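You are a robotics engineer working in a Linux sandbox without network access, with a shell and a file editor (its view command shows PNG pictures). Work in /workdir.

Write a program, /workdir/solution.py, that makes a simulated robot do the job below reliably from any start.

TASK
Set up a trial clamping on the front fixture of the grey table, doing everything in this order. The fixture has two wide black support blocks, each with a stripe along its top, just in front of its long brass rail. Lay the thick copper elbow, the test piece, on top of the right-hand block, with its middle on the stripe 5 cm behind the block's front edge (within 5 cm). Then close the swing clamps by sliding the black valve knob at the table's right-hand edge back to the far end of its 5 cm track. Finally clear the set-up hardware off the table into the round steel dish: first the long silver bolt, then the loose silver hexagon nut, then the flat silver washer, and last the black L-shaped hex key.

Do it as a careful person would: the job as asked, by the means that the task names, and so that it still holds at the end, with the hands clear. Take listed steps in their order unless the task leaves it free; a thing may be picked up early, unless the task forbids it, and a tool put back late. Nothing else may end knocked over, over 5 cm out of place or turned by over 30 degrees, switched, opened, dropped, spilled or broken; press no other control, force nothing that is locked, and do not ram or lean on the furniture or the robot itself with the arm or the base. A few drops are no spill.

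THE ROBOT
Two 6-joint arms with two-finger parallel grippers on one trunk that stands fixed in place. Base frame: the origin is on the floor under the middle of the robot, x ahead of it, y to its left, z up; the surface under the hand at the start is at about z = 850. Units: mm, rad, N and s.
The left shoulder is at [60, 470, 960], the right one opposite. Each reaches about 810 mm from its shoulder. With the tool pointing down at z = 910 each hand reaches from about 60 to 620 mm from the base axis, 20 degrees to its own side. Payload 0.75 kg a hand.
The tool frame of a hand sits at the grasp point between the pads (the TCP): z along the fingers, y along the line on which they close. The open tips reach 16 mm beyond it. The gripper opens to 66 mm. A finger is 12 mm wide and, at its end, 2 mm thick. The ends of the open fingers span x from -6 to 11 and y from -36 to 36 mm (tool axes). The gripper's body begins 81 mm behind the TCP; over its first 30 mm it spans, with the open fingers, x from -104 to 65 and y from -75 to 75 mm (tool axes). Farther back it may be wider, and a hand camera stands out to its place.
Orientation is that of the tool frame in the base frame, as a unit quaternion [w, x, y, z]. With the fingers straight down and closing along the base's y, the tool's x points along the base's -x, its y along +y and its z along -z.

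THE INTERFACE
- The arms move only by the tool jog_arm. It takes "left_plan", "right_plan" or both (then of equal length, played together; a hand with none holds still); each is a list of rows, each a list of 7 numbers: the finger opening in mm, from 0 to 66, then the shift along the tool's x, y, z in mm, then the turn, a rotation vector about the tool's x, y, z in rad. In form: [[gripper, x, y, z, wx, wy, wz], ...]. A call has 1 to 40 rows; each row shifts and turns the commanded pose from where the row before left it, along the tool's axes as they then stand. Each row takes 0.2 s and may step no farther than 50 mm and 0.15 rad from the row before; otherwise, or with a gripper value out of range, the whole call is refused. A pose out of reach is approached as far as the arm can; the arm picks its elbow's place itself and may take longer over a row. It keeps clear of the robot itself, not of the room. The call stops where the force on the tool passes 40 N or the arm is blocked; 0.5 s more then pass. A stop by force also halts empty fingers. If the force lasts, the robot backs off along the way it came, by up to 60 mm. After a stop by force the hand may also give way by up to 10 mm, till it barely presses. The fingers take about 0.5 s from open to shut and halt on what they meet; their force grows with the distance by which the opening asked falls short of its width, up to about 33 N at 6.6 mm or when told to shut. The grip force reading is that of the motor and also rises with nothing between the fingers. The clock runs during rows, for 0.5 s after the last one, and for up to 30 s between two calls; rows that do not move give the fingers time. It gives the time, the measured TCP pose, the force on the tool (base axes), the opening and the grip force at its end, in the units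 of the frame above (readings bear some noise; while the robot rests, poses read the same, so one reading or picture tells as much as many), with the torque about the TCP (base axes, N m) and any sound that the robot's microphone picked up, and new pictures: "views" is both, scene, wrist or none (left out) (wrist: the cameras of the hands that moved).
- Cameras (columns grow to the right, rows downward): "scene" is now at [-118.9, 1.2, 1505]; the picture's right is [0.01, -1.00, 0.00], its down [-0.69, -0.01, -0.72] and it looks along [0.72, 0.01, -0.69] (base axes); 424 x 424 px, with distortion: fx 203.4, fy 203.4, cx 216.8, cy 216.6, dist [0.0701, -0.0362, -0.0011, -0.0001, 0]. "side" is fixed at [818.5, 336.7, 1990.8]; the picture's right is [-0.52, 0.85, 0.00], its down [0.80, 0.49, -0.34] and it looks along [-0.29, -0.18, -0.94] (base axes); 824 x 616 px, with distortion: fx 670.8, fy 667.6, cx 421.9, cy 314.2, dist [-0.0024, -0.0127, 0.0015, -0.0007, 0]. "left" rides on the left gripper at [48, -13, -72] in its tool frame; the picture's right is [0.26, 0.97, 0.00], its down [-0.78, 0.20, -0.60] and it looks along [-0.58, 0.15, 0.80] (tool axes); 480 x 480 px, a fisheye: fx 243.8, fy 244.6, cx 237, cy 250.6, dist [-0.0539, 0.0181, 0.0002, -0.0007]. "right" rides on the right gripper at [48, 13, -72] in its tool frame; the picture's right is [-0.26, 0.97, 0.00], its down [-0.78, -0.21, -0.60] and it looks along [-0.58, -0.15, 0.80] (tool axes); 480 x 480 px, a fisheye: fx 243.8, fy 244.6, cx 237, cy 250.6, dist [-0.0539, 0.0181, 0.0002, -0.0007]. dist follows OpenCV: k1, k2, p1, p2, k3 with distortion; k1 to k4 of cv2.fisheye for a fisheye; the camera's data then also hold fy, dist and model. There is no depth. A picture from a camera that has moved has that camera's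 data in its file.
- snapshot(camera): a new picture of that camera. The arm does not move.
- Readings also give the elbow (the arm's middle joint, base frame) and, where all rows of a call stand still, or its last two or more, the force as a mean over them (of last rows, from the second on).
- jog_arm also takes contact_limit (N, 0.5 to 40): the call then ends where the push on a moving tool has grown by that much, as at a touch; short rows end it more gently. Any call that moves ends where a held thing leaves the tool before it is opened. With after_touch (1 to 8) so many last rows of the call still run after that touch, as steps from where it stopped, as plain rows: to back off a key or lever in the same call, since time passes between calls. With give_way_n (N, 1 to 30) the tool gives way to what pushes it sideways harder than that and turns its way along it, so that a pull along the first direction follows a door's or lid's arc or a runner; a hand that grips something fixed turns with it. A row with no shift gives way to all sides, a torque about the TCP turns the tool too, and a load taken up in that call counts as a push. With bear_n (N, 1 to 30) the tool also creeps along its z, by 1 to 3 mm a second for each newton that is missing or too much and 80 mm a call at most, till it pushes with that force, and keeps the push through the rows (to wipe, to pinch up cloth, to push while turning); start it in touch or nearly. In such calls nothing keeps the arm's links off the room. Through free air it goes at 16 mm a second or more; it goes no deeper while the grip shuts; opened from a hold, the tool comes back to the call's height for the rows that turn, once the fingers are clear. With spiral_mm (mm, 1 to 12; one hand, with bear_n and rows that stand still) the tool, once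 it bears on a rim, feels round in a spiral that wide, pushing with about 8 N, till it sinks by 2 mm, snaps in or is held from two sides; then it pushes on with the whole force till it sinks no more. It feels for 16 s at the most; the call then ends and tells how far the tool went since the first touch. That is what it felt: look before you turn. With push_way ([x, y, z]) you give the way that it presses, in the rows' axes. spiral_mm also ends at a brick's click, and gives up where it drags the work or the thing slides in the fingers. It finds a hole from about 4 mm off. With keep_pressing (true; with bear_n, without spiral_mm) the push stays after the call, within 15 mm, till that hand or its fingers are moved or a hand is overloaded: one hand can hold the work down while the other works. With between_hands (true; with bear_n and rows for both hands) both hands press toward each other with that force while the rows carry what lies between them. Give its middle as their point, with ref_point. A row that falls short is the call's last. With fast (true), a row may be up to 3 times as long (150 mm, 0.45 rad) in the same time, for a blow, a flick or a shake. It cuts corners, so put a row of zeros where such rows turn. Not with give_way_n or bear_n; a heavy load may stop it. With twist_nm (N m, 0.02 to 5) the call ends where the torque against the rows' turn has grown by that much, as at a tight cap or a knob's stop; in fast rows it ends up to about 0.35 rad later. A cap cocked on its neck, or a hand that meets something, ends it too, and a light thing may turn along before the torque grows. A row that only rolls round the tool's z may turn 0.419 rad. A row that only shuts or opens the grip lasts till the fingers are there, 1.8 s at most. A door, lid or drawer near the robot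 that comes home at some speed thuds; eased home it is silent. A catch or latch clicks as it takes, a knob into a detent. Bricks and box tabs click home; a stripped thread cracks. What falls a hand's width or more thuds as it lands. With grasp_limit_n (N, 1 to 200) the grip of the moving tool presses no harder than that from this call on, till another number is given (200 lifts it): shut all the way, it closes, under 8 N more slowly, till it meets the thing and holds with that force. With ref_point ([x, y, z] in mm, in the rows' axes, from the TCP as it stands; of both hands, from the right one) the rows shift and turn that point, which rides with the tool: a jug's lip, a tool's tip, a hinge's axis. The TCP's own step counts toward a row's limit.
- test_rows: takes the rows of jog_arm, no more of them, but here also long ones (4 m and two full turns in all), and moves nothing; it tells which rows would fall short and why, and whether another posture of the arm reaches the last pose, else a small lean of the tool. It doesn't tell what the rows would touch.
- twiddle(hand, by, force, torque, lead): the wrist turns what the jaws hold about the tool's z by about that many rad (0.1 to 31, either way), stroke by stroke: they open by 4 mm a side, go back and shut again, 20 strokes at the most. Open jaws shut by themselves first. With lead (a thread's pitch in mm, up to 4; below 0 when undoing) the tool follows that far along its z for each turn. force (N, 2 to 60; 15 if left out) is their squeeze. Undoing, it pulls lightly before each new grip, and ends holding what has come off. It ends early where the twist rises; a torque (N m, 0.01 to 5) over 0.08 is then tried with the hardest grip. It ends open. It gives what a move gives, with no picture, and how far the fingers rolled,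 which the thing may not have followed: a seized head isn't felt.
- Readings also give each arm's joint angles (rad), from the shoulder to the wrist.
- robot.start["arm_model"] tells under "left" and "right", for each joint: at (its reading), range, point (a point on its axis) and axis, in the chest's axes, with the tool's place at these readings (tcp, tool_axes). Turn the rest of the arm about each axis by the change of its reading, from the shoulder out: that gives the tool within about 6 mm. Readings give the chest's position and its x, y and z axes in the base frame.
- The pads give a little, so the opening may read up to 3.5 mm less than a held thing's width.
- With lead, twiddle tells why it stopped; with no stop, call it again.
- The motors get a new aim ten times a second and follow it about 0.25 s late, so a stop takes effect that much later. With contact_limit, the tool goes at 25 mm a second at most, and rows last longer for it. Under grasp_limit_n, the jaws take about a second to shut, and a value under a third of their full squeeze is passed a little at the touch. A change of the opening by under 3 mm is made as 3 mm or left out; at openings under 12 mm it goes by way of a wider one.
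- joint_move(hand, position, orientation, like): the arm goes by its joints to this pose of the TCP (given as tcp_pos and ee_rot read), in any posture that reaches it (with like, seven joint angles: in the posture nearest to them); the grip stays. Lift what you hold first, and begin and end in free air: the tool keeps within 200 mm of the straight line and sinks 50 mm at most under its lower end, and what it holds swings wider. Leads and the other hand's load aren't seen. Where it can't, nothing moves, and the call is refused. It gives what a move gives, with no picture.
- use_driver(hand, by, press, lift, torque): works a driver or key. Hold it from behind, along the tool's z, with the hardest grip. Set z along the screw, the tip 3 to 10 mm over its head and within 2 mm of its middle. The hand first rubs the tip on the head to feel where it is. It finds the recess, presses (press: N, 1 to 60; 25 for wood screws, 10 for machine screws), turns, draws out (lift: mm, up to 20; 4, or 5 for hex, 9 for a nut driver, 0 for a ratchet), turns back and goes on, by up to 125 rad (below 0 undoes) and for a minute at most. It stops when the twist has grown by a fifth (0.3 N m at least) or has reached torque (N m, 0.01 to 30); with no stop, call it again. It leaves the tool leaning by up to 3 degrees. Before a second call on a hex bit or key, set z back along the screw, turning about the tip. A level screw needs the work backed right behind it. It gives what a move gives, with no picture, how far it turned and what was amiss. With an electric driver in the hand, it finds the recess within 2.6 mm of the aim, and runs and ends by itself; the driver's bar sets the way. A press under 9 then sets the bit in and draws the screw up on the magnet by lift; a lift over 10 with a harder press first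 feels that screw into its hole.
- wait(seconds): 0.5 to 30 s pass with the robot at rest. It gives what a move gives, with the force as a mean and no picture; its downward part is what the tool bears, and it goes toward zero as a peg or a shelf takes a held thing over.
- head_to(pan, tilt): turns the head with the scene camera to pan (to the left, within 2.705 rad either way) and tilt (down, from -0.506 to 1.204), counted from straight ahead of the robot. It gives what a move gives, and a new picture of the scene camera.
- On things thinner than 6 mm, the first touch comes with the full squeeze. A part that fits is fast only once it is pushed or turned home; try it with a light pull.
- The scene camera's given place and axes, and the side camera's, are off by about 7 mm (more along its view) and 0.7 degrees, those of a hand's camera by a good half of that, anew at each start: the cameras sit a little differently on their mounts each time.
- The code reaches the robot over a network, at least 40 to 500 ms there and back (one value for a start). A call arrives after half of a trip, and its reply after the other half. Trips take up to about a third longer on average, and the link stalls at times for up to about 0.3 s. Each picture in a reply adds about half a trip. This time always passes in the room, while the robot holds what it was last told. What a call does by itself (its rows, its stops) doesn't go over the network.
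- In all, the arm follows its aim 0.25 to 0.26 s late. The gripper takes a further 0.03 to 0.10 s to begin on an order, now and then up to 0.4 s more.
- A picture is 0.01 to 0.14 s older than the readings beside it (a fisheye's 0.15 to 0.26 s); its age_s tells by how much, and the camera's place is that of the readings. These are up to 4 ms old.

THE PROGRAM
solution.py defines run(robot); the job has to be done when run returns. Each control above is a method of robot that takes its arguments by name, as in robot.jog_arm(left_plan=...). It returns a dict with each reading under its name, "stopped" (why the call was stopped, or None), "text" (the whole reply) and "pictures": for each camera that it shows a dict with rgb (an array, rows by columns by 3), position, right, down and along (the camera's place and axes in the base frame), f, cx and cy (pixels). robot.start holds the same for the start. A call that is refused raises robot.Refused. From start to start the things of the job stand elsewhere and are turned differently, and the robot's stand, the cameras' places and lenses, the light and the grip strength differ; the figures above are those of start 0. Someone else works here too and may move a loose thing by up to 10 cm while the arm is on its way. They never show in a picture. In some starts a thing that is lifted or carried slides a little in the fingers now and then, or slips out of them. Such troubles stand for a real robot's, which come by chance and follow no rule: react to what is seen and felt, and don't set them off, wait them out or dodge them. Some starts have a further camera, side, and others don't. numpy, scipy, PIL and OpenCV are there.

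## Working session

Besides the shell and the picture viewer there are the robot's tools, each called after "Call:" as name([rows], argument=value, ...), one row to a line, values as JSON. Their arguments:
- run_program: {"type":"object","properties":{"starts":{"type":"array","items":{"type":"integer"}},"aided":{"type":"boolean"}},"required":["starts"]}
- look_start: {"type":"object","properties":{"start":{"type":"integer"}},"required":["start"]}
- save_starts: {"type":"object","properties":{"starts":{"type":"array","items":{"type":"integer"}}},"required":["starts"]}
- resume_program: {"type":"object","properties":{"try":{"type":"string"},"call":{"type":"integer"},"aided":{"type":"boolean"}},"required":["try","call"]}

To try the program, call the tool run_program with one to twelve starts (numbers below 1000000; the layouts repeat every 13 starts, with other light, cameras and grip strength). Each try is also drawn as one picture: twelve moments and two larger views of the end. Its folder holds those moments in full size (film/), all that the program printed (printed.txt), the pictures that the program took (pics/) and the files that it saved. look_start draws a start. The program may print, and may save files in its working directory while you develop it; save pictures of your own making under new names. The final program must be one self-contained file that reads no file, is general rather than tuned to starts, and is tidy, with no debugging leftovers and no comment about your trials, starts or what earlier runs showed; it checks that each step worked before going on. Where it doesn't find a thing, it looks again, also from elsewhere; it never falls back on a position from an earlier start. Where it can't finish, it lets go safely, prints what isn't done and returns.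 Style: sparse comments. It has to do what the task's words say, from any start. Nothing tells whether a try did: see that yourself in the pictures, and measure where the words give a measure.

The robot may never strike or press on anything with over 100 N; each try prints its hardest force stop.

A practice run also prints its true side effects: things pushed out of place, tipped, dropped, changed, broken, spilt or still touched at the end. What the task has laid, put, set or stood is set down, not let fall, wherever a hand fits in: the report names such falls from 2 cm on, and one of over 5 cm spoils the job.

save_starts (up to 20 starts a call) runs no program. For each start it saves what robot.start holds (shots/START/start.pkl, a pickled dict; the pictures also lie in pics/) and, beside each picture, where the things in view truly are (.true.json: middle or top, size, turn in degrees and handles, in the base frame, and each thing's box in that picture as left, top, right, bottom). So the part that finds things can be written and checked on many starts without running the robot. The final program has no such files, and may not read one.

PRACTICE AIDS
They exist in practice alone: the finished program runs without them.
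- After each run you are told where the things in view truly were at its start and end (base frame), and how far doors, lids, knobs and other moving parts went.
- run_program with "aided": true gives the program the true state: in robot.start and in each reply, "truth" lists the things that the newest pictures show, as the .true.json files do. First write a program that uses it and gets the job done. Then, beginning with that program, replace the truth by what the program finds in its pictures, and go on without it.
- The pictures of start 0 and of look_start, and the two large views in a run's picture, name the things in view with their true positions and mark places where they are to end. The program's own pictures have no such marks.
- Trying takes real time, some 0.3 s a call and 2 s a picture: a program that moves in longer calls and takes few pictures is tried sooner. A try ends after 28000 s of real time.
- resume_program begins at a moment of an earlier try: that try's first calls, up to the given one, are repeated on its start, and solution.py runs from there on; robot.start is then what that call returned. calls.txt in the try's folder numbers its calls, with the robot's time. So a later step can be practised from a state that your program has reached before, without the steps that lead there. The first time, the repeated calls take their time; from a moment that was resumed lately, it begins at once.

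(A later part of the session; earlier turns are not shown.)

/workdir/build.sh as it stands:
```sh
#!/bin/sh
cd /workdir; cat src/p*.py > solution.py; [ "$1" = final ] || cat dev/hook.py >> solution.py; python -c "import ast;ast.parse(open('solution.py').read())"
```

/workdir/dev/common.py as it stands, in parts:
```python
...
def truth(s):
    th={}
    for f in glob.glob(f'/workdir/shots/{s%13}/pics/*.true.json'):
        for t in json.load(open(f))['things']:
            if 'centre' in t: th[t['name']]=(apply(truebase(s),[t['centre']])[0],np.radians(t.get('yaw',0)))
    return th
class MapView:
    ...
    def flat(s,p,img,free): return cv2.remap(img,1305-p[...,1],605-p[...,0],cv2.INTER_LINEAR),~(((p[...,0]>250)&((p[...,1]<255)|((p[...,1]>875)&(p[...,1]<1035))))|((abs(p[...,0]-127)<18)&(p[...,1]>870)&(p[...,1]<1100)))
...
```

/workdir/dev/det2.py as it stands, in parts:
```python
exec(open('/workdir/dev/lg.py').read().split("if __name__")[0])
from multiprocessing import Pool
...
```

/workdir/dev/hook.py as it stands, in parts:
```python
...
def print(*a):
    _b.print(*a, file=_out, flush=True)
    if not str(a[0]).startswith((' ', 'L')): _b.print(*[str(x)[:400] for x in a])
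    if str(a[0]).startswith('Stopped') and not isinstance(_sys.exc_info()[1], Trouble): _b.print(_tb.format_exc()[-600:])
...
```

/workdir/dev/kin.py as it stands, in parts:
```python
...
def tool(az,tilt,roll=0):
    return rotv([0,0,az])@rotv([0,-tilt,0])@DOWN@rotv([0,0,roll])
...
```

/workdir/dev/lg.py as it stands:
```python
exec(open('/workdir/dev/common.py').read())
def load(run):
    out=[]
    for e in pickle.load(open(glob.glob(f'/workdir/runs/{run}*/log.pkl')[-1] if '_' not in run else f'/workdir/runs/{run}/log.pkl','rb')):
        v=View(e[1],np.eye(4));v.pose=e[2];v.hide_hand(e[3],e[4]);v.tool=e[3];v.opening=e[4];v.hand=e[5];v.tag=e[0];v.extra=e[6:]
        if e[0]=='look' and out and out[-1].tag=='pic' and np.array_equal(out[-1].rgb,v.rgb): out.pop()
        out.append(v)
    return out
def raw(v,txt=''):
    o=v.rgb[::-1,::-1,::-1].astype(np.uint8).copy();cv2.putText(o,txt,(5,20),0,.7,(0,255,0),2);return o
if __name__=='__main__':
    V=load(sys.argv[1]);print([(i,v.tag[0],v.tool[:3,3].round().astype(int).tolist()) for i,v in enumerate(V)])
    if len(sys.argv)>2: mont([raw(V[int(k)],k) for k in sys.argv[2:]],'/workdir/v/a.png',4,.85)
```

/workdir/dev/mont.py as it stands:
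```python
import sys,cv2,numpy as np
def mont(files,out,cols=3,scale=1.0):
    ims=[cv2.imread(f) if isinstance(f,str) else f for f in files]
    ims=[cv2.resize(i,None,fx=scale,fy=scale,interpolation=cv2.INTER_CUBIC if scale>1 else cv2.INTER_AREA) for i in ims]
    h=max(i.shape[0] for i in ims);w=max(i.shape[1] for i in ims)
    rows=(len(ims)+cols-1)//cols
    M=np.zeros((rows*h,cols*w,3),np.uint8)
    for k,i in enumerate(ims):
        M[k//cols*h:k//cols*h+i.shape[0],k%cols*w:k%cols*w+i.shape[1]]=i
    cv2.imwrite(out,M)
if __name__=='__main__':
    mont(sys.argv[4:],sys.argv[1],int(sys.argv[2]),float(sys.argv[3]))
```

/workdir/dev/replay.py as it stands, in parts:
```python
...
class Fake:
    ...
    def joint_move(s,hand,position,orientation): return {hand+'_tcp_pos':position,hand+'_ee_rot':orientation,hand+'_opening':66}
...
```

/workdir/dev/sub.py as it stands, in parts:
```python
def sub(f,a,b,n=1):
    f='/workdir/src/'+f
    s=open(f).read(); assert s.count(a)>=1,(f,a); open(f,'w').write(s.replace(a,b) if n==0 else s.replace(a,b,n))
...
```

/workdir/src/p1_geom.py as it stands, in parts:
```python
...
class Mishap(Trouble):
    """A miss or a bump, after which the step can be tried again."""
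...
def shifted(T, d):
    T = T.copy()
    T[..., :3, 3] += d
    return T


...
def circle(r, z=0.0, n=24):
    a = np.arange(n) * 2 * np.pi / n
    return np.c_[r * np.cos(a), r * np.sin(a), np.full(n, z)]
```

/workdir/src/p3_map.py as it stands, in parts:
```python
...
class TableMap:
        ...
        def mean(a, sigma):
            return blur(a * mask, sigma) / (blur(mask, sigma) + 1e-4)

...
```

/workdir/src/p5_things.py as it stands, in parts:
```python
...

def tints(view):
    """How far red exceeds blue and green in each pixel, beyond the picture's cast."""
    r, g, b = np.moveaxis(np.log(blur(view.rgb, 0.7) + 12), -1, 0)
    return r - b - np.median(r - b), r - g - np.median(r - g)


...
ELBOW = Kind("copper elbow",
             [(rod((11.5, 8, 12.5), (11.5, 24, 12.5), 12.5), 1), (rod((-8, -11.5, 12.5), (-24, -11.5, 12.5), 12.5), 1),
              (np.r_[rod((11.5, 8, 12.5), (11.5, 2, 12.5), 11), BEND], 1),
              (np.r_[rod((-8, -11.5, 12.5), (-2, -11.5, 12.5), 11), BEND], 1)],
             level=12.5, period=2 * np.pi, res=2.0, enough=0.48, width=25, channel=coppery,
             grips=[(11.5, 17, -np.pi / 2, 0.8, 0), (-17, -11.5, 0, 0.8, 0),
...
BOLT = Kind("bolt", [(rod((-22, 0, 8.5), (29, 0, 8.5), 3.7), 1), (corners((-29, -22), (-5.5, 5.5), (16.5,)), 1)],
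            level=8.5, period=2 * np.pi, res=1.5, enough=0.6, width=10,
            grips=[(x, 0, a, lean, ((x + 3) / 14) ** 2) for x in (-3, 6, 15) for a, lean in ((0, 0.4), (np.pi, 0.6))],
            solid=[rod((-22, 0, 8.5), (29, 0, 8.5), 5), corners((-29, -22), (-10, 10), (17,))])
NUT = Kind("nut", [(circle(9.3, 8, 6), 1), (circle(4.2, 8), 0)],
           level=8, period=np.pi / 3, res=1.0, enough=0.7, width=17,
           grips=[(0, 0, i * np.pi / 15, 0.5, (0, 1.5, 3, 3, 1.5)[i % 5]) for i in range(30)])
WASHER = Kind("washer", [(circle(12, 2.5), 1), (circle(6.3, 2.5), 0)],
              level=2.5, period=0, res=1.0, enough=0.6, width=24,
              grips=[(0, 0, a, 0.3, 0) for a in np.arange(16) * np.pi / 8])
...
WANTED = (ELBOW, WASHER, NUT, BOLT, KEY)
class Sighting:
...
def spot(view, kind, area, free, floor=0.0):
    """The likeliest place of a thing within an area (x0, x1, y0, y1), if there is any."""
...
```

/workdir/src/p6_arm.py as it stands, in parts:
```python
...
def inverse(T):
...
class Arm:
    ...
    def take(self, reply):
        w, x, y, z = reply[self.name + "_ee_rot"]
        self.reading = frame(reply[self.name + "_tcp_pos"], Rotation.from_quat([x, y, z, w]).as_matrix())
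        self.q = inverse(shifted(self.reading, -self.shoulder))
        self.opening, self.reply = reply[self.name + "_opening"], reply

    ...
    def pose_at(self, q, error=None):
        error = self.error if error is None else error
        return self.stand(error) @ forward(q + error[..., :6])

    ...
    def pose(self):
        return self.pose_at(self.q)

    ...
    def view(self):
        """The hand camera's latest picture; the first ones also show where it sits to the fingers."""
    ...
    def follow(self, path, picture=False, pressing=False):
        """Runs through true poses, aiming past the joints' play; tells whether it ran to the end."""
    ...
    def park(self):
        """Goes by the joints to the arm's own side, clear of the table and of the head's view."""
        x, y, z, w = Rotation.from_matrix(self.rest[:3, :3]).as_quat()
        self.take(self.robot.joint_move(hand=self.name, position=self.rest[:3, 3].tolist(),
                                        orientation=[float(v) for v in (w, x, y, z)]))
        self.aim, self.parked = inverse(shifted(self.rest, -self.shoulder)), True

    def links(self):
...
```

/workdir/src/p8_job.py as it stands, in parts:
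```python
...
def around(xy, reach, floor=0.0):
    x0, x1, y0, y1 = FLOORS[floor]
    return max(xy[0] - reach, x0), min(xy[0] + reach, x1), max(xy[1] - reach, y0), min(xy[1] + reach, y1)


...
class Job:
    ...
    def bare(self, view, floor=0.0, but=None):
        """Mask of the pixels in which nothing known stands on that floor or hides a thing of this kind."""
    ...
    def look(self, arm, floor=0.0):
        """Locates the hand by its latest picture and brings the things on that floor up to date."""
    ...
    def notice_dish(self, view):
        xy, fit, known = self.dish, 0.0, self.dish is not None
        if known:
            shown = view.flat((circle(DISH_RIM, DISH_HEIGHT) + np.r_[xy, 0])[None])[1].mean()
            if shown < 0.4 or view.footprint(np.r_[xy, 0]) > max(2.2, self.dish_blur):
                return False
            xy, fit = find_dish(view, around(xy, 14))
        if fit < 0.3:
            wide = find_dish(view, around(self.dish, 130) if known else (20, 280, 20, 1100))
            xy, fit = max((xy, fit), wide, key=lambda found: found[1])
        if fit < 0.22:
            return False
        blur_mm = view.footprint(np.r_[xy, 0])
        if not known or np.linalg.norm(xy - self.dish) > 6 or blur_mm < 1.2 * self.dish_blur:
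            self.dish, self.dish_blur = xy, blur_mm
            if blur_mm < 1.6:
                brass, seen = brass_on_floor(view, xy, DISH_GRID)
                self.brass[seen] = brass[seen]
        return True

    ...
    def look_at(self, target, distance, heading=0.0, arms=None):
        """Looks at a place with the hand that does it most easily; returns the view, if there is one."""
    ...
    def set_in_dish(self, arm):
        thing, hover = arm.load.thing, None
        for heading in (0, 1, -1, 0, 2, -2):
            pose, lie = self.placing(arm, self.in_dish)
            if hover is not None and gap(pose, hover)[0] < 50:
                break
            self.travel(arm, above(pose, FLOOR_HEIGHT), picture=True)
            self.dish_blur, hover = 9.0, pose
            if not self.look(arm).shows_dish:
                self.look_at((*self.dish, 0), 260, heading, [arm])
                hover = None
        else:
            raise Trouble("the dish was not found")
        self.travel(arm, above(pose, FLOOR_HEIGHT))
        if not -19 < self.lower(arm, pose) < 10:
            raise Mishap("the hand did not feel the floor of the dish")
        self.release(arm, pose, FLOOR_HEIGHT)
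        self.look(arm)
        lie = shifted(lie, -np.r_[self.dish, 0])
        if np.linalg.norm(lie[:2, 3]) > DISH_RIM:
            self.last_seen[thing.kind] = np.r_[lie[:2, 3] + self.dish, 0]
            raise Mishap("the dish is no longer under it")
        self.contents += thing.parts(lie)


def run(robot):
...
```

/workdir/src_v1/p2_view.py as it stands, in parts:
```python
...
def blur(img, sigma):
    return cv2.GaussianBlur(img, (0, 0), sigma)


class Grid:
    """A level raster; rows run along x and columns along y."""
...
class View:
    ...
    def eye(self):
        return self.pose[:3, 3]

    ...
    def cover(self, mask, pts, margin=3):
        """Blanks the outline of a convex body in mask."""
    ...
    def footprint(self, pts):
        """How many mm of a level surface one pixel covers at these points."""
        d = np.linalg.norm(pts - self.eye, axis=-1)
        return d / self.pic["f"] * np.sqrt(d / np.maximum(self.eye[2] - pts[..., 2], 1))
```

View /workdir/v/a.png

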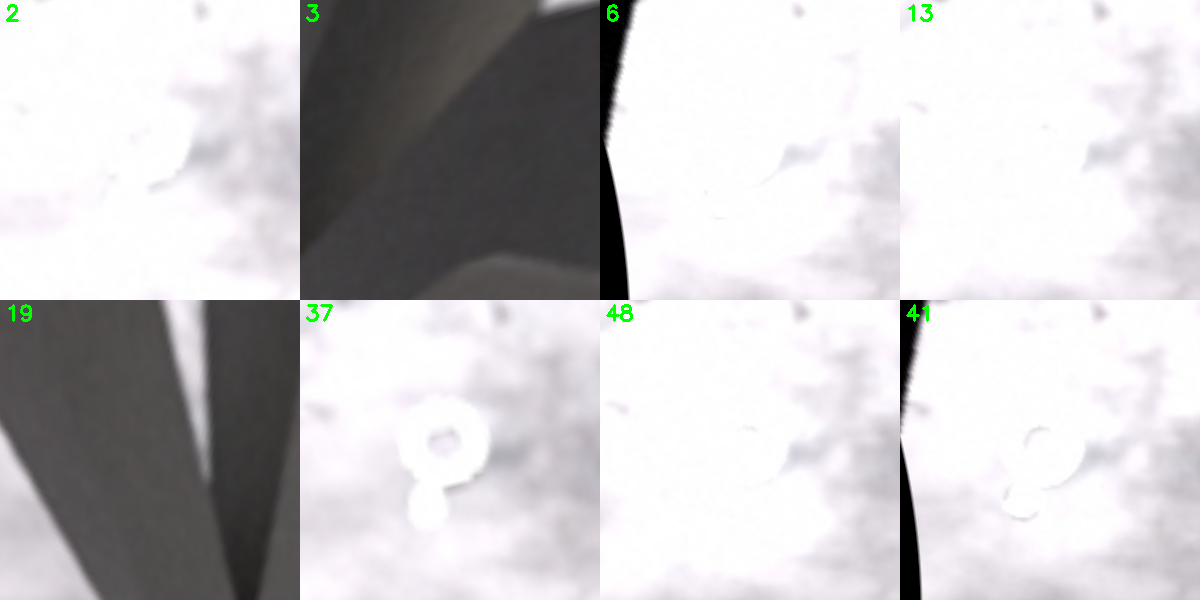

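```bash
cd /workdir && cat dev/det2.py; cat dev/common.py | head -50; python - <<'E'
exec(open('/workdir/dev/lg.py').read().split("if __name__")[0])
V=[v for v in load('015_start38') if v.tag=='look']
g=Grid.around((220,500),36,.25,2)
ims=[]
for i in (2,13,37,41,55,56,57,58,59,62,72,73):
    v=V[i];o=np.dstack([v.flat(g.pts,v.rgb[...,k].copy())[0] for k in range(3)])
    print(i,o[144-38,144].round(),o[144,144].round(),o[144,144-70].round(),o[144-70,144].round())
    o=np.clip((o-170)*3,0,255).astype(np.uint8)[::-1,::-1,::-1].copy();cv2.putText(o,str(i),(5,20),0,.7,(0,160,0),2);ims.append(o)
mont(ims,'/workdir/v/a.png',6,.9)
E
```

```text
exec(open('/workdir/dev/lg.py').read().split("if __name__")[0])
from multiprocessing import Pool
def one(run):
    s=int(run.split('start')[1]);th=truth(s);V=load(run);out=[]
    job=Job.__new__(Job);job.things={};job.dish=th['screw dish'][0][:2]
    for i,v in enumerate(V):
        if v.tool[2,3]<100: break
        if v.tag!='look': continue
        h=v.eye[2];area=around(v.eye[:2]+0.5*h*v.pose[:2,2],max(1.1*h,140))
        if min(area[1]-area[0],area[3]-area[2])<40: continue
        job.things={}
        p=spot(v,PEN,area,job.bare(v,0.,PEN))
        if p: out.append(('pen',s,i,p.score,p.xy,p.yaw,p.blur_mm))
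        for k in WANTED:
            job.things={q:Sighting(q,th[q.name][0][:2],th[q.name][1],1) for q in WANTED if q is ELBOW}
            if p and p.score>PEN.enough: job.things[PEN]=p
            free=job.bare(v,0.,k);c=th[k.name][0]
            f=spot(v,k,area,free)
            shown=v.flat((circle(k.radius*.7,k.level)+c*[1,1,0])[None],None,free)[1].all() and area[0]<c[0]<area[1] and area[2]+k.radius<c[1]<area[3]-k.radius
            if shown: out.append((k.name,s,i,f.score if f and np.linalg.norm(f.xy-c[:2])<10 else 0,v.footprint(c)))
            v.cover(free,np.r_[circle(k.radius+3,0),circle(k.radius+3,k.height)]+c*[1,1,0])
            f=spot(v,k,area,free)
            if f and f.blur_mm<1.9: out.append(('false '+k.name,s,i,f.score,f.xy))
    return out
runs=[os.path.basename(d) for a in sys.argv[1:] for d in glob.glob(f'/workdir/runs/{a}_*')]
cv2.setNumThreads(1)
with Pool(os.cpu_count()) as p: R=sum(p.map(one,runs),[])
print('pen',[(r[1],r[2],int(100*r[3]),r[4].astype(int).tolist(),int(np.degrees(r[5]))) for r in R if r[0]=='pen'])
for k in WANTED:
    print(k.name,k.enough,np.sort([int(100*r[3]) for r in R if r[0]==k.name and r[4]<1.9]))
    print('   weak',[(r[1],r[2],round(float(r[4]),1)) for r in R if r[0]==k.name and r[4]<1.9 and r[3]<k.enough])
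    print('   false',[(r[1],r[2],int(100*r[3]),r[4].astype(int).tolist()) for r in sorted([r for r in R if r[0]=='false '+k.name],key=lambda r:-r[3])[:6]])
import sys,glob,pickle,json,time,os
sys.path.insert(0,'/workdir/dev')
from mont import mont
exec(''.join(open(f).read() for f in sorted(glob.glob('/workdir/src/p*.py'))))
np.set_printoptions(precision=1,suppress=True,linewidth=200)
OFF={0:(0,0),1:(0,50),2:(0,0),3:(-100,500),4:(0,50),5:(0,0),6:(0,100),7:(0,100),8:(0,0),9:(-100,400),10:(0,-400),11:(0,0),12:(0,0)}
def truebase(s):
    dx,dy=OFF[s%13]; return frame([-296.9-dx,304.6-dy,-850])
def truth(s):
    th={}
    for f in glob.glob(f'/workdir/shots/{s%13}/pics/*.true.json'):
        for t in json.load(open(f))['things']:
            if 'centre' in t: th[t['name']]=(apply(truebase(s),[t['centre']])[0],np.radians(t.get('yaw',0)))
    return th
class MapView:
    """offline map posing as a view"""
    def __init__(s):
        s.grey=np.log(cv2.imread('/workdir/dev/map1.png').astype(np.float32).mean(2)+12); s.eye=np.array([150,600,1e5])
    def footprint(s,p): return np.full(p.shape[:2],1.)
    def flat(s,p,img,free): return cv2.remap(img,1305-p[...,1],605-p[...,0],cv2.INTER_LINEAR),~(((p[...,0]>250)&((p[...,1]<255)|((p[...,1]>875)&(p[...,1]<1035))))|((abs(p[...,0]-127)<18)&(p[...,1]>870)&(p[...,1]<1100)))
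def truemap():
    m=TableMap();m.add(MapView(),None);return m
def toolpose(r,h):
    w,x,y,z=r[h+'_ee_rot'];return frame(r[h+'_tcp_pos'],Rotation.from_quat([x,y,z,w]).as_matrix())
def masker(s):
    th=truth(s)
    def f(v):
        m=v.free.copy()
        v.cover(m,np.r_[circle(80,42,12),circle(75,0,12)]+th['screw dish'][0]*[1,1,0])
        for n,r,h in (('copper elbow',38,25),('bolt',34,17),('nut',12,8)): v.cover(m,np.r_[circle(r,h,8),circle(r,0,8)]+th[n][0]*[1,1,0])
        v.cover(m,corners((252,400),(5,100),(0,50)));v.cover(m,corners((255,315),(885,1020),(0,110)))
        return m
    return f
def show(v,g,gamma=1):
    o=v.flat(g.pts,v.rgb)[0][::-1,::-1,::-1];return (255*(o/255)**gamma).astype(np.uint8).copy()
2 [255. 255. 255.] [255. 254. 255.] [195. 193. 202.] [255. 255. 255.]
13 [255. 254. 255.] [254. 254. 254.] [225. 223. 231.] [254. 254. 255.]
37 [255. 254. 255.] [244. 236. 251.] [181. 178. 186.] [248. 247. 250.]
41 [255. 254. 255.] [254. 254. 254.] [228. 225. 235.] [255. 254. 255.]
55 [255. 254. 255.] [203. 196. 207.] [149. 147. 153.] [212. 207. 213.]
56 [255. 254. 255.] [239. 232. 246.] [169. 166. 175.] [241. 240. 243.]
57 [254. 254. 253.] [252. 246. 255.] [207. 204. 213.] [254. 254. 255.]
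58 [255. 255. 255.] [216. 208. 223.] [169. 167. 176.] [210. 207. 212.]
59 [255. 255. 255.] [230. 223. 237.] [190. 187. 197.] [224. 220. 228.]
62 [255. 255. 255.] [255. 247. 255.] [198. 194. 202.] [255. 255. 255.]
72 [148. 150. 154.] [117. 114. 123.] [85. 85. 89.] [40. 40. 41.]
73 [255. 255. 255.] [233. 226. 240.] [158. 154. 162.] [216. 214. 220.]
```

View /workdir/v/a.png

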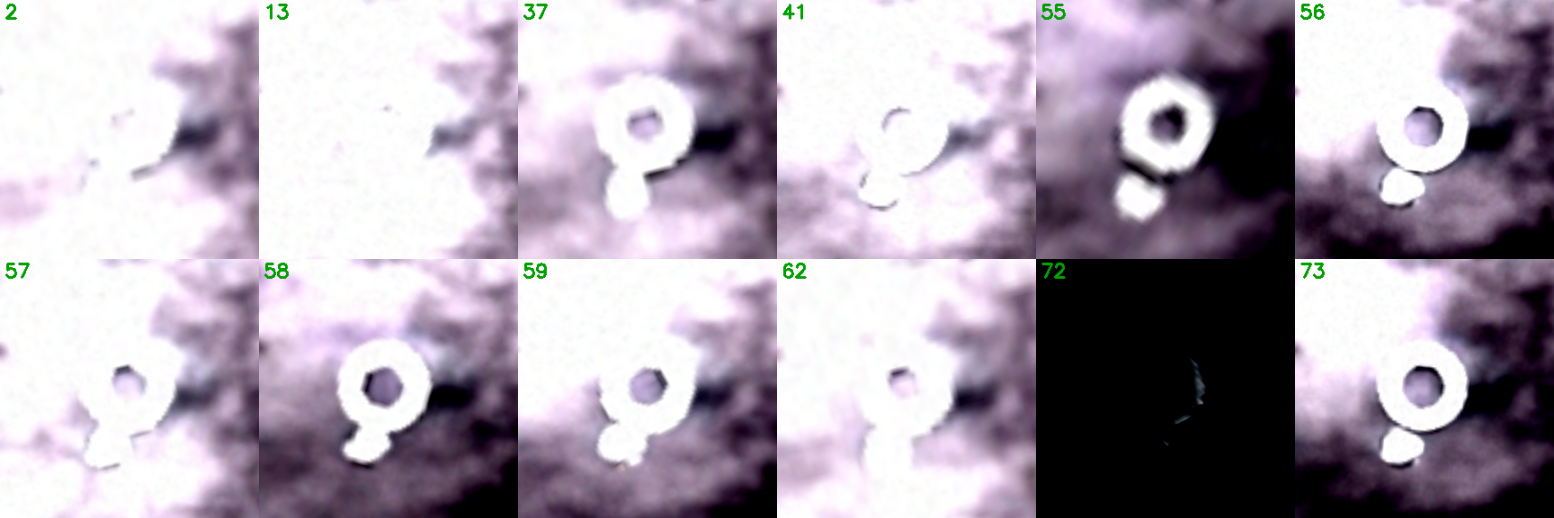

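```bash
cd /workdir && cat > dev/det3.py <<'E'
exec(open('/workdir/dev/lg.py').read().split("if __name__")[0])
from multiprocessing import Pool
def mk(c,top):
    return lambda view: view.grey - c*np.log(top-blur(view.rgb.mean(2),0.4))
CH={'old':brightness,'a':mk(.25,265),'b':mk(.5,265),'c':mk(.4,260),'d':mk(.7,272)}
KS=(WASHER,NUT,BOLT)
def one(run):
    s=int(run.split('start')[1]);th=truth(s);V=[v for v in load(run) if v.tag=='look'];out=[]
    job=Job.__new__(Job);job.things={};job.dish=th['screw dish'][0][:2]
    for i,v in enumerate(V):
        if v.tool[2,3]<100 and s!=38: break
        if s==38 and (v.extra[-1]>0 or i>73): continue
        h=v.eye[2];area=around(v.eye[:2]+0.5*h*v.pose[:2,2],max(1.1*h,140))
        if min(area[1]-area[0],area[3]-area[2])<40: continue
        for k in KS if s!=38 or i<5 else (WASHER,):
            job.things={q:Sighting(q,th[q.name][0][:2],th[q.name][1],1) for q in WANTED if q is ELBOW}
            free0=job.bare(v,0.,k);c=th[k.name][0]
            shown=v.flat((circle(k.radius*.7,k.level)+c*[1,1,0])[None],None,free0)[1].all() and area[0]<c[0]<area[1] and area[2]+k.radius<c[1]<area[3]-k.radius
            free=free0.copy();v.cover(free,np.r_[circle(k.radius+3,0),circle(k.radius+3,k.height)]+c*[1,1,0])
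            for n,ch in CH.items():
                k.channel=ch
                if shown:
                    f=spot(v,k,area,free0)
                    out.append((n,k.name,s,i,f.score if f and np.linalg.norm(f.xy-c[:2])<10 else 0,v.footprint(c)))
                f=spot(v,k,area,free)
                if f and f.blur_mm<1.9: out.append((n,'false '+k.name,s,i,f.score,f.xy))
    return out
runs=[os.path.basename(d) for a in sys.argv[1:] for d in glob.glob(f'/workdir/runs/{a}_*') if '34' not in d]
cv2.setNumThreads(1)
with Pool(os.cpu_count()) as p: R=sum(p.map(one,runs),[])
for k in KS:
  for n in CH:
    t=np.sort([int(100*r[4]) for r in R if r[:2]==(n,k.name) and r[5]<1.9])
    print(k.name,n,len(t),t[:22],'med',np.median(t))
    print('   false',[(r[2],r[3],int(100*r[4])) for r in sorted([r for r in R if r[:2]==(n,'false '+k.name)],key=lambda r:-r[4])[:9]])
E
nproc; time python dev/det3.py 013 015
```

```text
2
washer old 43 [ 0  0  0  0  0  0  0  0  0  0 45 49 50 65 69 70 77 82 86 87 87 89] med 89.0
   false [(36, 5, 52), (23, 1, 42), (26, 1, 40), (38, 66, 39), (38, 18, 39), (38, 41, 39), (40, 0, 39), (29, 0, 39), (39, 1, 38)]
washer a 43 [ 0  0  0  0  0  0  0  0 49 53 72 80 82 83 88 89 92 93 94 94 94 95] med 95.0
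   false [(36, 5, 55), (35, 0, 48), (38, 37, 46), (38, 49, 46), (23, 1, 46), (38, 14, 45), (37, 0, 45), (36, 1, 45), (38, 4, 45)]
washer b 43 [ 0  0  0  0  0  0  0  0 54 66 76 86 87 89 91 91 95 95 95 95 95 96] med 96.0
   false [(38, 49, 57), (36, 5, 57), (38, 37, 57), (38, 4, 56), (38, 54, 56), (38, 14, 55), (38, 39, 55), (38, 19, 54), (38, 3, 53)]
washer c 43 [ 0  0  0  0  0  0  0  0 55 71 78 88 88 90 90 92 94 95 95 95 95 96] med 96.0
   false [(38, 37, 59), (38, 14, 58), (38, 49, 57), (36, 5, 56), (38, 39, 56), (38, 4, 55), (38, 54, 55), (38, 19, 52), (38, 3, 52)]
washer d 43 [ 0  0  0  0  0  0  0  0 54 65 76 86 86 90 90 91 95 95 95 96 96 96] med 96.0
   false [(38, 49, 58), (38, 54, 58), (36, 5, 57), (38, 4, 57), (38, 19, 56), (38, 37, 56), (38, 3, 55), (38, 39, 55), (38, 14, 54)]
nut old 25 [86 88 88 88 89 90 90 90 91 91 91 91 91 92 92 92 92 92 93 93 93 93] med 91.0
   false [(29, 2, 52), (25, 0, 46), (24, 1, 44), (39, 0, 41)]
nut a 25 [87 90 91 92 93 93 93 93 93 93 93 93 94 94 94 94 94 94 94 94 94 94] med 94.0
   false [(29, 2, 60), (25, 0, 53), (24, 1, 49), (26, 1, 48), (38, 0, 48), (33, 0, 47), (36, 0, 47), (29, 0, 46), (20, 1, 46)]
nut b 25 [88 91 92 93 93 93 94 94 94 94 94 94 94 94 94 94 94 94 95 95 95 95] med 94.0
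   false [(29, 2, 63), (25, 0, 55), (38, 4, 54), (38, 2, 53), (37, 3, 52), (37, 0, 52), (39, 2, 51), (38, 0, 51), (38, 3, 51)]
nut c 25 [88 91 91 93 93 93 93 94 94 94 94 94 94 94 94 94 94 94 95 95 95 95] med 94.0
   false [(29, 2, 63), (38, 2, 55), (25, 0, 55), (38, 4, 53), (38, 3, 51), (38, 0, 51), (37, 0, 51), (37, 3, 51), (24, 1, 51)]
nut d 25 [88 91 92 93 94 94 94 94 94 94 94 94 94 94 94 94 94 95 95 95 95 95] med 94.0
   false [(29, 2, 64), (38, 4, 56), (25, 0, 56), (37, 3, 56), (37, 0, 54), (38, 2, 54), (39, 2, 53), (35, 0, 53), (38, 3, 52)]
bolt old 36 [56 67 72 75 75 76 77 79 79 79 80 80 81 81 83 83 83 83 84 84 84 84] med 83.5
   false [(23, 4, 54), (27, 4, 51), (40, 4, 51), (37, 2, 49), (36, 4, 48), (33, 1, 46), (26, 2, 46), (30, 3, 46), (42, 2, 46)]
bolt a 36 [59 76 76 79 81 81 83 84 84 84 85 85 85 86 86 86 87 87 87 87 87 88] med 87.0
   false [(27, 4, 67), (38, 4, 62), (40, 4, 60), (23, 4, 59), (38, 3, 57), (36, 4, 55), (37, 2, 54), (30, 3, 51), (38, 2, 50)]
bolt b 36 [ 0 78 79 81 83 84 85 85 86 87 87 87 87 87 87 88 88 89 89 89 89 89] med 89.0
   false [(27, 4, 74), (38, 4, 72), (40, 4, 68), (38, 3, 66), (23, 4, 61), (37, 2, 60), (36, 4, 59), (38, 2, 57), (39, 2, 56)]
bolt c 36 [ 0 77 78 81 83 83 85 85 86 86 86 86 87 87 87 88 88 88 88 89 89 89] med 88.0
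   false [(38, 4, 75), (27, 4, 74), (40, 4, 66), (38, 3, 65), (23, 4, 61), (37, 2, 58), (38, 2, 58), (36, 4, 58), (39, 2, 55)]
bolt d 36 [ 0 78 80 82 84 85 86 86 87 87 87 87 88 88 88 89 89 89 89 89 90 90] med 89.0
   false [(27, 4, 76), (38, 4, 72), (40, 4, 70), (38, 3, 69), (23, 4, 63), (37, 2, 62), (36, 4, 60), (39, 2, 59), (43, 3, 59)]
real	4m16.263s
user	7m52.877s
sys	0m5.193s
```

```bash
cd /workdir && cat dev/sub.py && python - <<'E'
exec(open('/workdir/dev/sub.py').read())
sub('p5_things.py','''def tints(view):''','''def gleam(view):
    """Brightness with the highlights spread out, for a shiny thing on a glaring patch of the table."""
    return view.grey - 0.3 * np.log(265 - blur(view.rgb.mean(2), 0.4))


def tints(view):''')
sub('p5_things.py','''level=8, period=np.pi / 3, res=1.0, enough=0.7, width=17,''','''level=8, period=np.pi / 3, res=1.0, enough=0.7, width=17, channel=gleam,''')
sub('p5_things.py','''level=2.5, period=0, res=1.0, enough=0.6, width=24,''','''level=2.5, period=0, res=1.0, enough=0.62, width=24, channel=gleam,''')
sub('p6_arm.py','''        self.take(self.robot.joint_move(hand=self.name, position=self.rest[:3, 3].tolist(),
                                        orientation=[float(v) for v in (w, x, y, z)]))
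        self.aim, self.parked = inverse(shifted(self.rest, -self.shoulder)), True
''','''        rest = inverse(shifted(self.rest, -self.shoulder))
        try:
            self.take(self.robot.joint_move(hand=self.name, position=self.rest[:3, 3].tolist(),
                                            orientation=[float(v) for v in (w, x, y, z)]))
            self.aim = rest
        except self.robot.Refused:
            if not any(self.follow(self.pose_at(np.linspace(self.q, rest, 28)[1:])) for _ in range(4)):
                raise Mishap("the %s arm was stopped" % self.name)
        self.parked = True
''')
sub('p8_job.py','if shown < 0.4 or','if shown < 0.3 or')
sub('p8_job.py','if fit < 0.22:','if fit < 0.2:')
sub('p8_job.py','''            if not self.look(arm).shows_dish:
                self.look_at((*self.dish, 0), 260, heading, [arm])
                hover = None
''','''            if not self.look(arm).shows_dish:
                view = self.look_at((*self.dish, 0), 200, heading, [arm])
                hover = pose if view and view.shows_dish else None
''')
E
grep -n "class Trouble" -B2 -A22 src/p1_geom.py; cat src/p3_map.py src/p4_table.py
```

```text
def sub(f,a,b,n=1):
    f='/workdir/src/'+f
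    s=open(f).read(); assert s.count(a)>=1,(f,a); open(f,'w').write(s.replace(a,b) if n==0 else s.replace(a,b,n))
def between(f,a,b,new):
    f='/workdir/src/'+f
    s=open(f).read(); i=s.index(a); j=s.index(b,i) if b else len(s); open(f,'w').write(s[:i]+new+s[j:])
16-
17-
18:class Trouble(Exception):
19-    """A step that cannot be carried out."""
20-
21-
22-class Missing(Trouble):
23-    """A thing that shows nowhere."""
24-
25-
26-class Mishap(Trouble):
27-    """A miss or a bump, after which the step can be tried again."""
28-
29-
30-class Slip(Mishap):
31-    """The load has left the fingers."""
32-
33-
34-# ---------------------------------------------------------------- geometry
35-
36-def rot(v):
37-    return Rotation.from_rotvec(v).as_matrix()
38-
39-
40-def rotvec(R):


# ---------------------------------------------------------------- map of the table top

SCREW_HEADS = corners((53, 203), 85 + 210 * np.arange(6), (0.5,))


def screws_in_sight(view, free, heads, reach):
    """Those of the top's screw heads that show as bright discs near their places, and the ways to them."""
    found, sights = [], []
    for head in heads:
        grid = Grid.around(head, reach + 10, 0.5, head[2])
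        img, seen = view.flat(grid.pts, None, free)
        if view.footprint(head) > 2.5 or not seen.any():
            continue
        offsets = np.round(circle(17, n=12)[:, :2]).astype(int)
        ground = np.where(seen, blur(img, 2), 9)
        score = np.where(seen, blur(img, 5), 0) - np.max([np.roll(ground, d, (0, 1)) for d in offsets], 0)
        score[np.linalg.norm(grid.pts - head, axis=-1) > reach] = 0
        if score.max() > 0.07:
            near = np.linalg.norm(grid.pts - grid.pts[score == score.max()][0], axis=-1) < 8
            w = np.clip(img[near] - np.median(img[~near]) - 0.3 * score.max(), 0, 0.4 * score.max())
            found.append(head)
            sights.append((w @ grid.pts[near] / (w.sum() + 1e-9) - view.eye) @ view.pose[:3, :3])
    return found, sights


def glide(rays, ways):
    """How far the points where the rays meet the table move along these level ways as the camera shifts and turns."""
    ways = np.c_[ways, -np.sum(ways * rays[:, :2], 1) / rays[:, 2]]
    return np.c_[ways, np.cross(rays, ways)]


class TableMap:
    """The stains of the table top at three scales, merged from the views so far."""

    SCALES = (6.0, 3.0, 1.5)
    AREA = (0, 312, 0, 1215)

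    def __init__(self):
        self.grids = [Grid(*self.AREA, res) for res in self.SCALES]
        self.total = [np.zeros(g.pts.shape[:2], np.float32) for g in self.grids]
        self.weight = [np.zeros(g.pts.shape[:2], np.float32) for g in self.grids]

    @staticmethod
    def pattern(view, pts, res, free):
        """Band-passed top view with even contrast, and how far each cell can be trusted."""
        size = view.footprint(pts)
        img, seen = view.flat(pts, blur(view.grey, float(np.clip(0.4 * res / size.min(), 0.4, 6))), free)
        steep = view.eye[2] / np.linalg.norm(pts - view.eye, axis=-1)
        on_top = (pts[..., 0] > 8) & (pts[..., 1] > 8) & (pts[..., 0] < 303) & (pts[..., 1] < 1205)
        mask = (seen & on_top & (steep > 0.35)).astype(np.float32)

        def mean(a, sigma):
            return blur(a * mask, sigma) / (blur(mask, sigma) + 1e-4)

        band = mean(img, 0.9) - mean(img, 3.5)
        band /= np.sqrt(mean(band * band, 4) + 0.012 ** 2)
        inner = np.clip(2.5 * blur(mask, 2) - 1.5, 0, 1) * mask
        return band * mask, (inner / (1 + (size / res) ** 2)).astype(np.float32)

    def add(self, view, free):
        for g, total, weight in zip(self.grids, self.total, self.weight):
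            band, trust = self.pattern(view, g.pts, g.res, free)
            total += band * trust ** 2
            weight += trust ** 2

    def reference(self, level, view):
        g = self.grids[level]
        middle = view.eye[1] + view.eye[2] * view.pose[1, 2]
        reach = 1.9 * view.eye[2] + 40
        cols = slice(*np.clip((np.array([middle - reach, middle + reach]) / g.res).astype(int), 0, None))
        weight = self.weight[level][:, cols]
        return g.pts[:, cols], self.total[level][:, cols] / (weight + 1e-6), np.sqrt(np.minimum(weight, 1))

    def slide(self, view, free, reach):
        """Moves the camera level with the table to where its picture fits best."""
        res = self.SCALES[0]
        pts, ref, known = self.reference(0, view)
        n = int(reach / res) + 1
        x0, y0 = pts[0, 0, :2] - n * res
        wide = Grid(x0, x0 + (len(pts) + 2 * n - 0.5) * res, y0, y0 + (pts.shape[1] + 2 * n - 0.5) * res, res)
        band, trust = self.pattern(view, wide.pts, res, free)
        fit = cv2.matchTemplate(band * trust, ref * known, cv2.TM_CCORR)
        view.pose[:2, 3] -= (np.array(np.unravel_index(fit.argmax(), fit.shape)) - n) * res

    def align(self, view, mask_for, spread):
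        """Corrects the view's pose, whose covariance is spread; returns the fit and its information."""
        start, prior = view.pose.copy(), np.linalg.inv(spread)
        self.slide(view, mask_for(view), 10 + 3 * np.sqrt(np.trace(spread[:2, :2]) + 4e4 * np.trace(spread[3:, 3:])))
        match, info = 0.0, None
        for level, res in enumerate(self.SCALES):
            pts, ref, known = self.reference(level, view)
            free = mask_for(view)
            heads, sights = screws_in_sight(view, free, SCREW_HEADS if level else (), 6 * res)
            for _ in range(12):
                band, trust = self.pattern(view, pts, res, free)
                use = trust * known > 0.01
                if use.sum() < 60:
                    return 0.0, None
                w, a, b, rays = (trust * known)[use], band[use], ref[use], pts[use] - view.eye
                if level < 2:
                    match = np.sum(w * a * b) / np.sqrt(np.sum(w * a * a) * np.sum(w * b * b))
                w = w / (1 + (a - b) ** 2) / 12
                slope, ref_slope = (np.dstack(np.gradient(img, res))[use] for img in (band, ref))
                J, K = glide(rays, (slope + ref_slope) / 2), glide(rays, ref_slope)
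                info, pull = J.T @ (J * w[:, None]), K.T @ (w * (a - b))
                for head, sight in zip(heads, sights):
                    ray = view.pose[:3, :3] @ sight
                    ray *= (head[2] - view.eye[2]) / ray[2]
                    off, J = (head - view.eye - ray)[:2], glide(np.array([ray, ray]), np.eye(2))
                    w = 3 / (1 + off @ off / res ** 4)
                    info, pull = info + w * J.T @ J, pull + w * J.T @ off
                step = np.linalg.solve(info + prior, pull - prior @ twist(start, view.pose))
                view.pose = frame(view.eye + step[:3], rot(step[3:]) @ view.pose[:3, :3])
                if np.linalg.norm(step * [1, 1, 1, 200, 200, 200]) < 0.06 * res or view.eye[2] < 30:
                    break
        return match, info


# ---------------------------------------------------------------- the table and its fixture

TABLE_HEIGHT, PLATE_HEIGHT, BLOCK_HEIGHT = 850.0, 12.0, 90.0
BLOCK = np.array([[406, 577], [503, 628], [0, 90]], float)
KNOB_FACE = np.array([290.0, 56.5, 38.0])  # where the fingertips push
KNOB_TRAVEL = 50.0
PAD_FRONT = 485.0  # the closing clamp comes down behind this x

FIXED = [corners(*box) for box in (
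    ((257, 400), (13, 99), (0, 13)), ((270, 400), (16, 97), (0, 21)),  # valve
    ((278, 355), (100, 160), (0, 15)), ((258, 355), (160, 232), (0, 15)), ((285, 355), (232, 262), (0, 24)),  # hoses
    ((311, 340), (255, 985), (0, 24)),  # guide rail
    ((355, 625), (235, 1000), (0, 12)),  # base plate
    ((385, 577), (300, 420), (0, 90)), ((400, 577), (420, 503), (0, 72)),  # manifold and its hose
    BLOCK, ((400, 485), (628, 735), (0, 90)), ((393, 577), (812, 920), (0, 90)),
    ((582, 700), (235, 1215), (0, 150)),  # brass rail and clamps
    ((254, 312), (885, 1020), (0, 108)),  # warning sign
    ((280, 700), (1000, 1215), (0, 108)), ((420, 700), (-200, 235), (0, 150)))]


def edge(a, b, light, dark, n):
    """Points along an edge, each with the ways to its light and to its dark side."""
    return np.stack(np.broadcast_arrays(np.linspace(a, b, n), light, dark), 1)


def contrast(view, img, edges, poses, width):
    """For each pose of a body, how clearly the picture shows its edges (-1 to 1)."""
    light, dark = (view.flat(apply(poses, edges[:, 0] + width * edges[:, k]), img) for k in (1, 2))
    return (np.tanh((light[0] - dark[0]) / 0.25) * (light[1] & dark[1])).mean(-1)


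def level_poses(xs, ys, yaws):
    c = corners(xs, ys, yaws)
    return frame(c * [1, 1, 0], rz(c[:, 2]))


TABLE_EDGES = np.concatenate([
    edge((0, 30, 0), (0, 1150, 0), X, -Z, 14),
    edge((312, 270, 0), (312, 860, 0), -X, Z, 10),
    edge((380, 235, 0), (600, 235, 0), -Y, Y, 8),
    edge((257, 25, 0), (257, 90, 0), -X, X, 4),
    edge((265, 99, 10), (390, 99, 10), Y, -Y, 4),
    edge((406, 515, 90), (406, 615, 90), X, -Z, 6),
    edge((403, 629, 30), (403, 629, 80), Y, -Y, 4),
    edge((393, 822, 90), (393, 910, 90), X, -Z, 4),
    edge((256, 895, 0), (256, 1010, 0), -X, X, 4)])


BLOCK_EDGES = np.concatenate([
    edge((406, 510, 90), (406, 620, 90), X, -Z, 16),
    edge((412, 503, 90), (540, 503, 90), Y, -Y, 10),
    edge((410, 552.5, 90), (520, 552.5, 90), Y, -Y, 10),
    edge((410, 577.5, 90), (520, 577.5, 90), -Y, Y, 10)])
KNOB_EDGES = np.concatenate([edge((292.5, 36, 50), (292.5, 77, 50), X, -Z, 10),
                             edge((293.5, 36, 14), (293.5, 77, 14), -X, Z, 10)])


def find_block(view):
    """How far the block seems shifted from where the view expects it, and the fit."""
    best = np.zeros(3)
    for step, n, width in ((2.0, 10, 3.0), (0.5, 6, 1.0)):
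        shifts = best + step * corners(*[np.arange(-n, n + 1)] * 3)
        fit = contrast(view, blur(view.grey, 0.8), BLOCK_EDGES, frame(shifts), width)
        i = np.argmax(fit - np.sum(shifts ** 2, 1) / 8000)
        best = shifts[i]
    return best, fit[i]


def find_knob(view):
    """How far the knob stands from the near end of its track, and the fit."""
    travel = np.arange(-12, KNOB_TRAVEL + 14, 0.5)
    fit = contrast(view, view.grey, KNOB_EDGES, frame(travel[:, None] * X), 2.0)
    return travel[fit > 0.95 * fit.max() - 0.01].mean(), fit.max()


def find_table(view):
    """The table's pose in the frame of the view (origin at the height of its top), and the fit."""
    img, middle = blur(view.grey, 1.0), frame((-300, -500, 0))
    poses = level_poses(np.arange(420, 800, 12), np.arange(-500, 950, 12), (0,))
    found = []
    for yaw in np.arange(-0.4, 0.41, 0.04):
        turned = poses @ frame(R=rz(yaw)) @ middle
        fit = contrast(view, img, TABLE_EDGES, turned, 11)
        found.append((fit.max(), turned[fit.argmax()]))
    pose = max(found, key=lambda f: f[0])[1]
    steps = np.arange(-14, 15, 2)
    near = pose @ np.linalg.inv(middle) @ level_poses(steps, steps, np.arange(-0.04, 0.041, 0.005)) @ middle
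    fit = contrast(view, view.grey, TABLE_EDGES, near, 5)
    return near[fit.argmax()], fit.max()


def settle_on_screws(view):
    """Corrects a far view's pose with the bright screw heads of the top; returns how many fit."""
    spots = blur(view.grey, 0.6) - blur(view.grey, 2.0)
    middle, steps = np.array([130, 500, 0]), np.arange(-24, 25, 2.5)
    poses = level_poses(steps, steps, np.arange(-0.028, 0.03, 0.008))
    trials = np.concatenate([apply(poses, (SCREW_HEADS - middle) * scale) + middle
                             for scale in np.arange(0.96, 1.041, 0.01)])
    glint, seen = view.flat(trials, spots)
    guesses = trials[(np.clip(glint, -0.03, 0.08) * seen).sum(1).argmax()]
    patch = Grid.around((0, 0), 7, 0.5).pts
    heads, seen_at = [], []
    for head, guess in zip(SCREW_HEADS, guesses):
        img, seen = view.flat(patch + guess, spots)
        if seen.all() and img.max() > 0.025:
            w = np.maximum(img - img.max() / 2, 0)
            heads.append(head)
            seen_at.append(view.pixels(guess + np.tensordot(w, patch, 2) / w.sum())[0])
    if len(heads) < 4:
        return 0
    start, heads = view.pose, np.array(heads)
    spread = np.array([7, 7, 7, 0.012, 0.012, 0.012, 20, 20, 0.02])

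    def moved(p):
        p = p * spread
        return frame((p[6], p[7], 0), rz(p[8])) @ start @ frame(p[:3], rot(p[3:6]))

    def misfit(p, tolerance):
        off = (view.pixels(heads, moved(p))[0] - seen_at).ravel() / 0.25
        return np.r_[off / np.sqrt(1 + (off / tolerance) ** 2), p]

    best = np.zeros(9)
    for tolerance in (30, 6, 2.5):
        best = least_squares(misfit, best, args=(tolerance,)).x
    view.pose = moved(best)
    return int((np.linalg.norm(view.pixels(heads)[0] - seen_at, axis=1) < 0.8).sum())
```

```bash
cd /workdir && ./build.sh && python -c "import ast;ast.parse(open('solution.py').read())"
```

```text
(no output)
```

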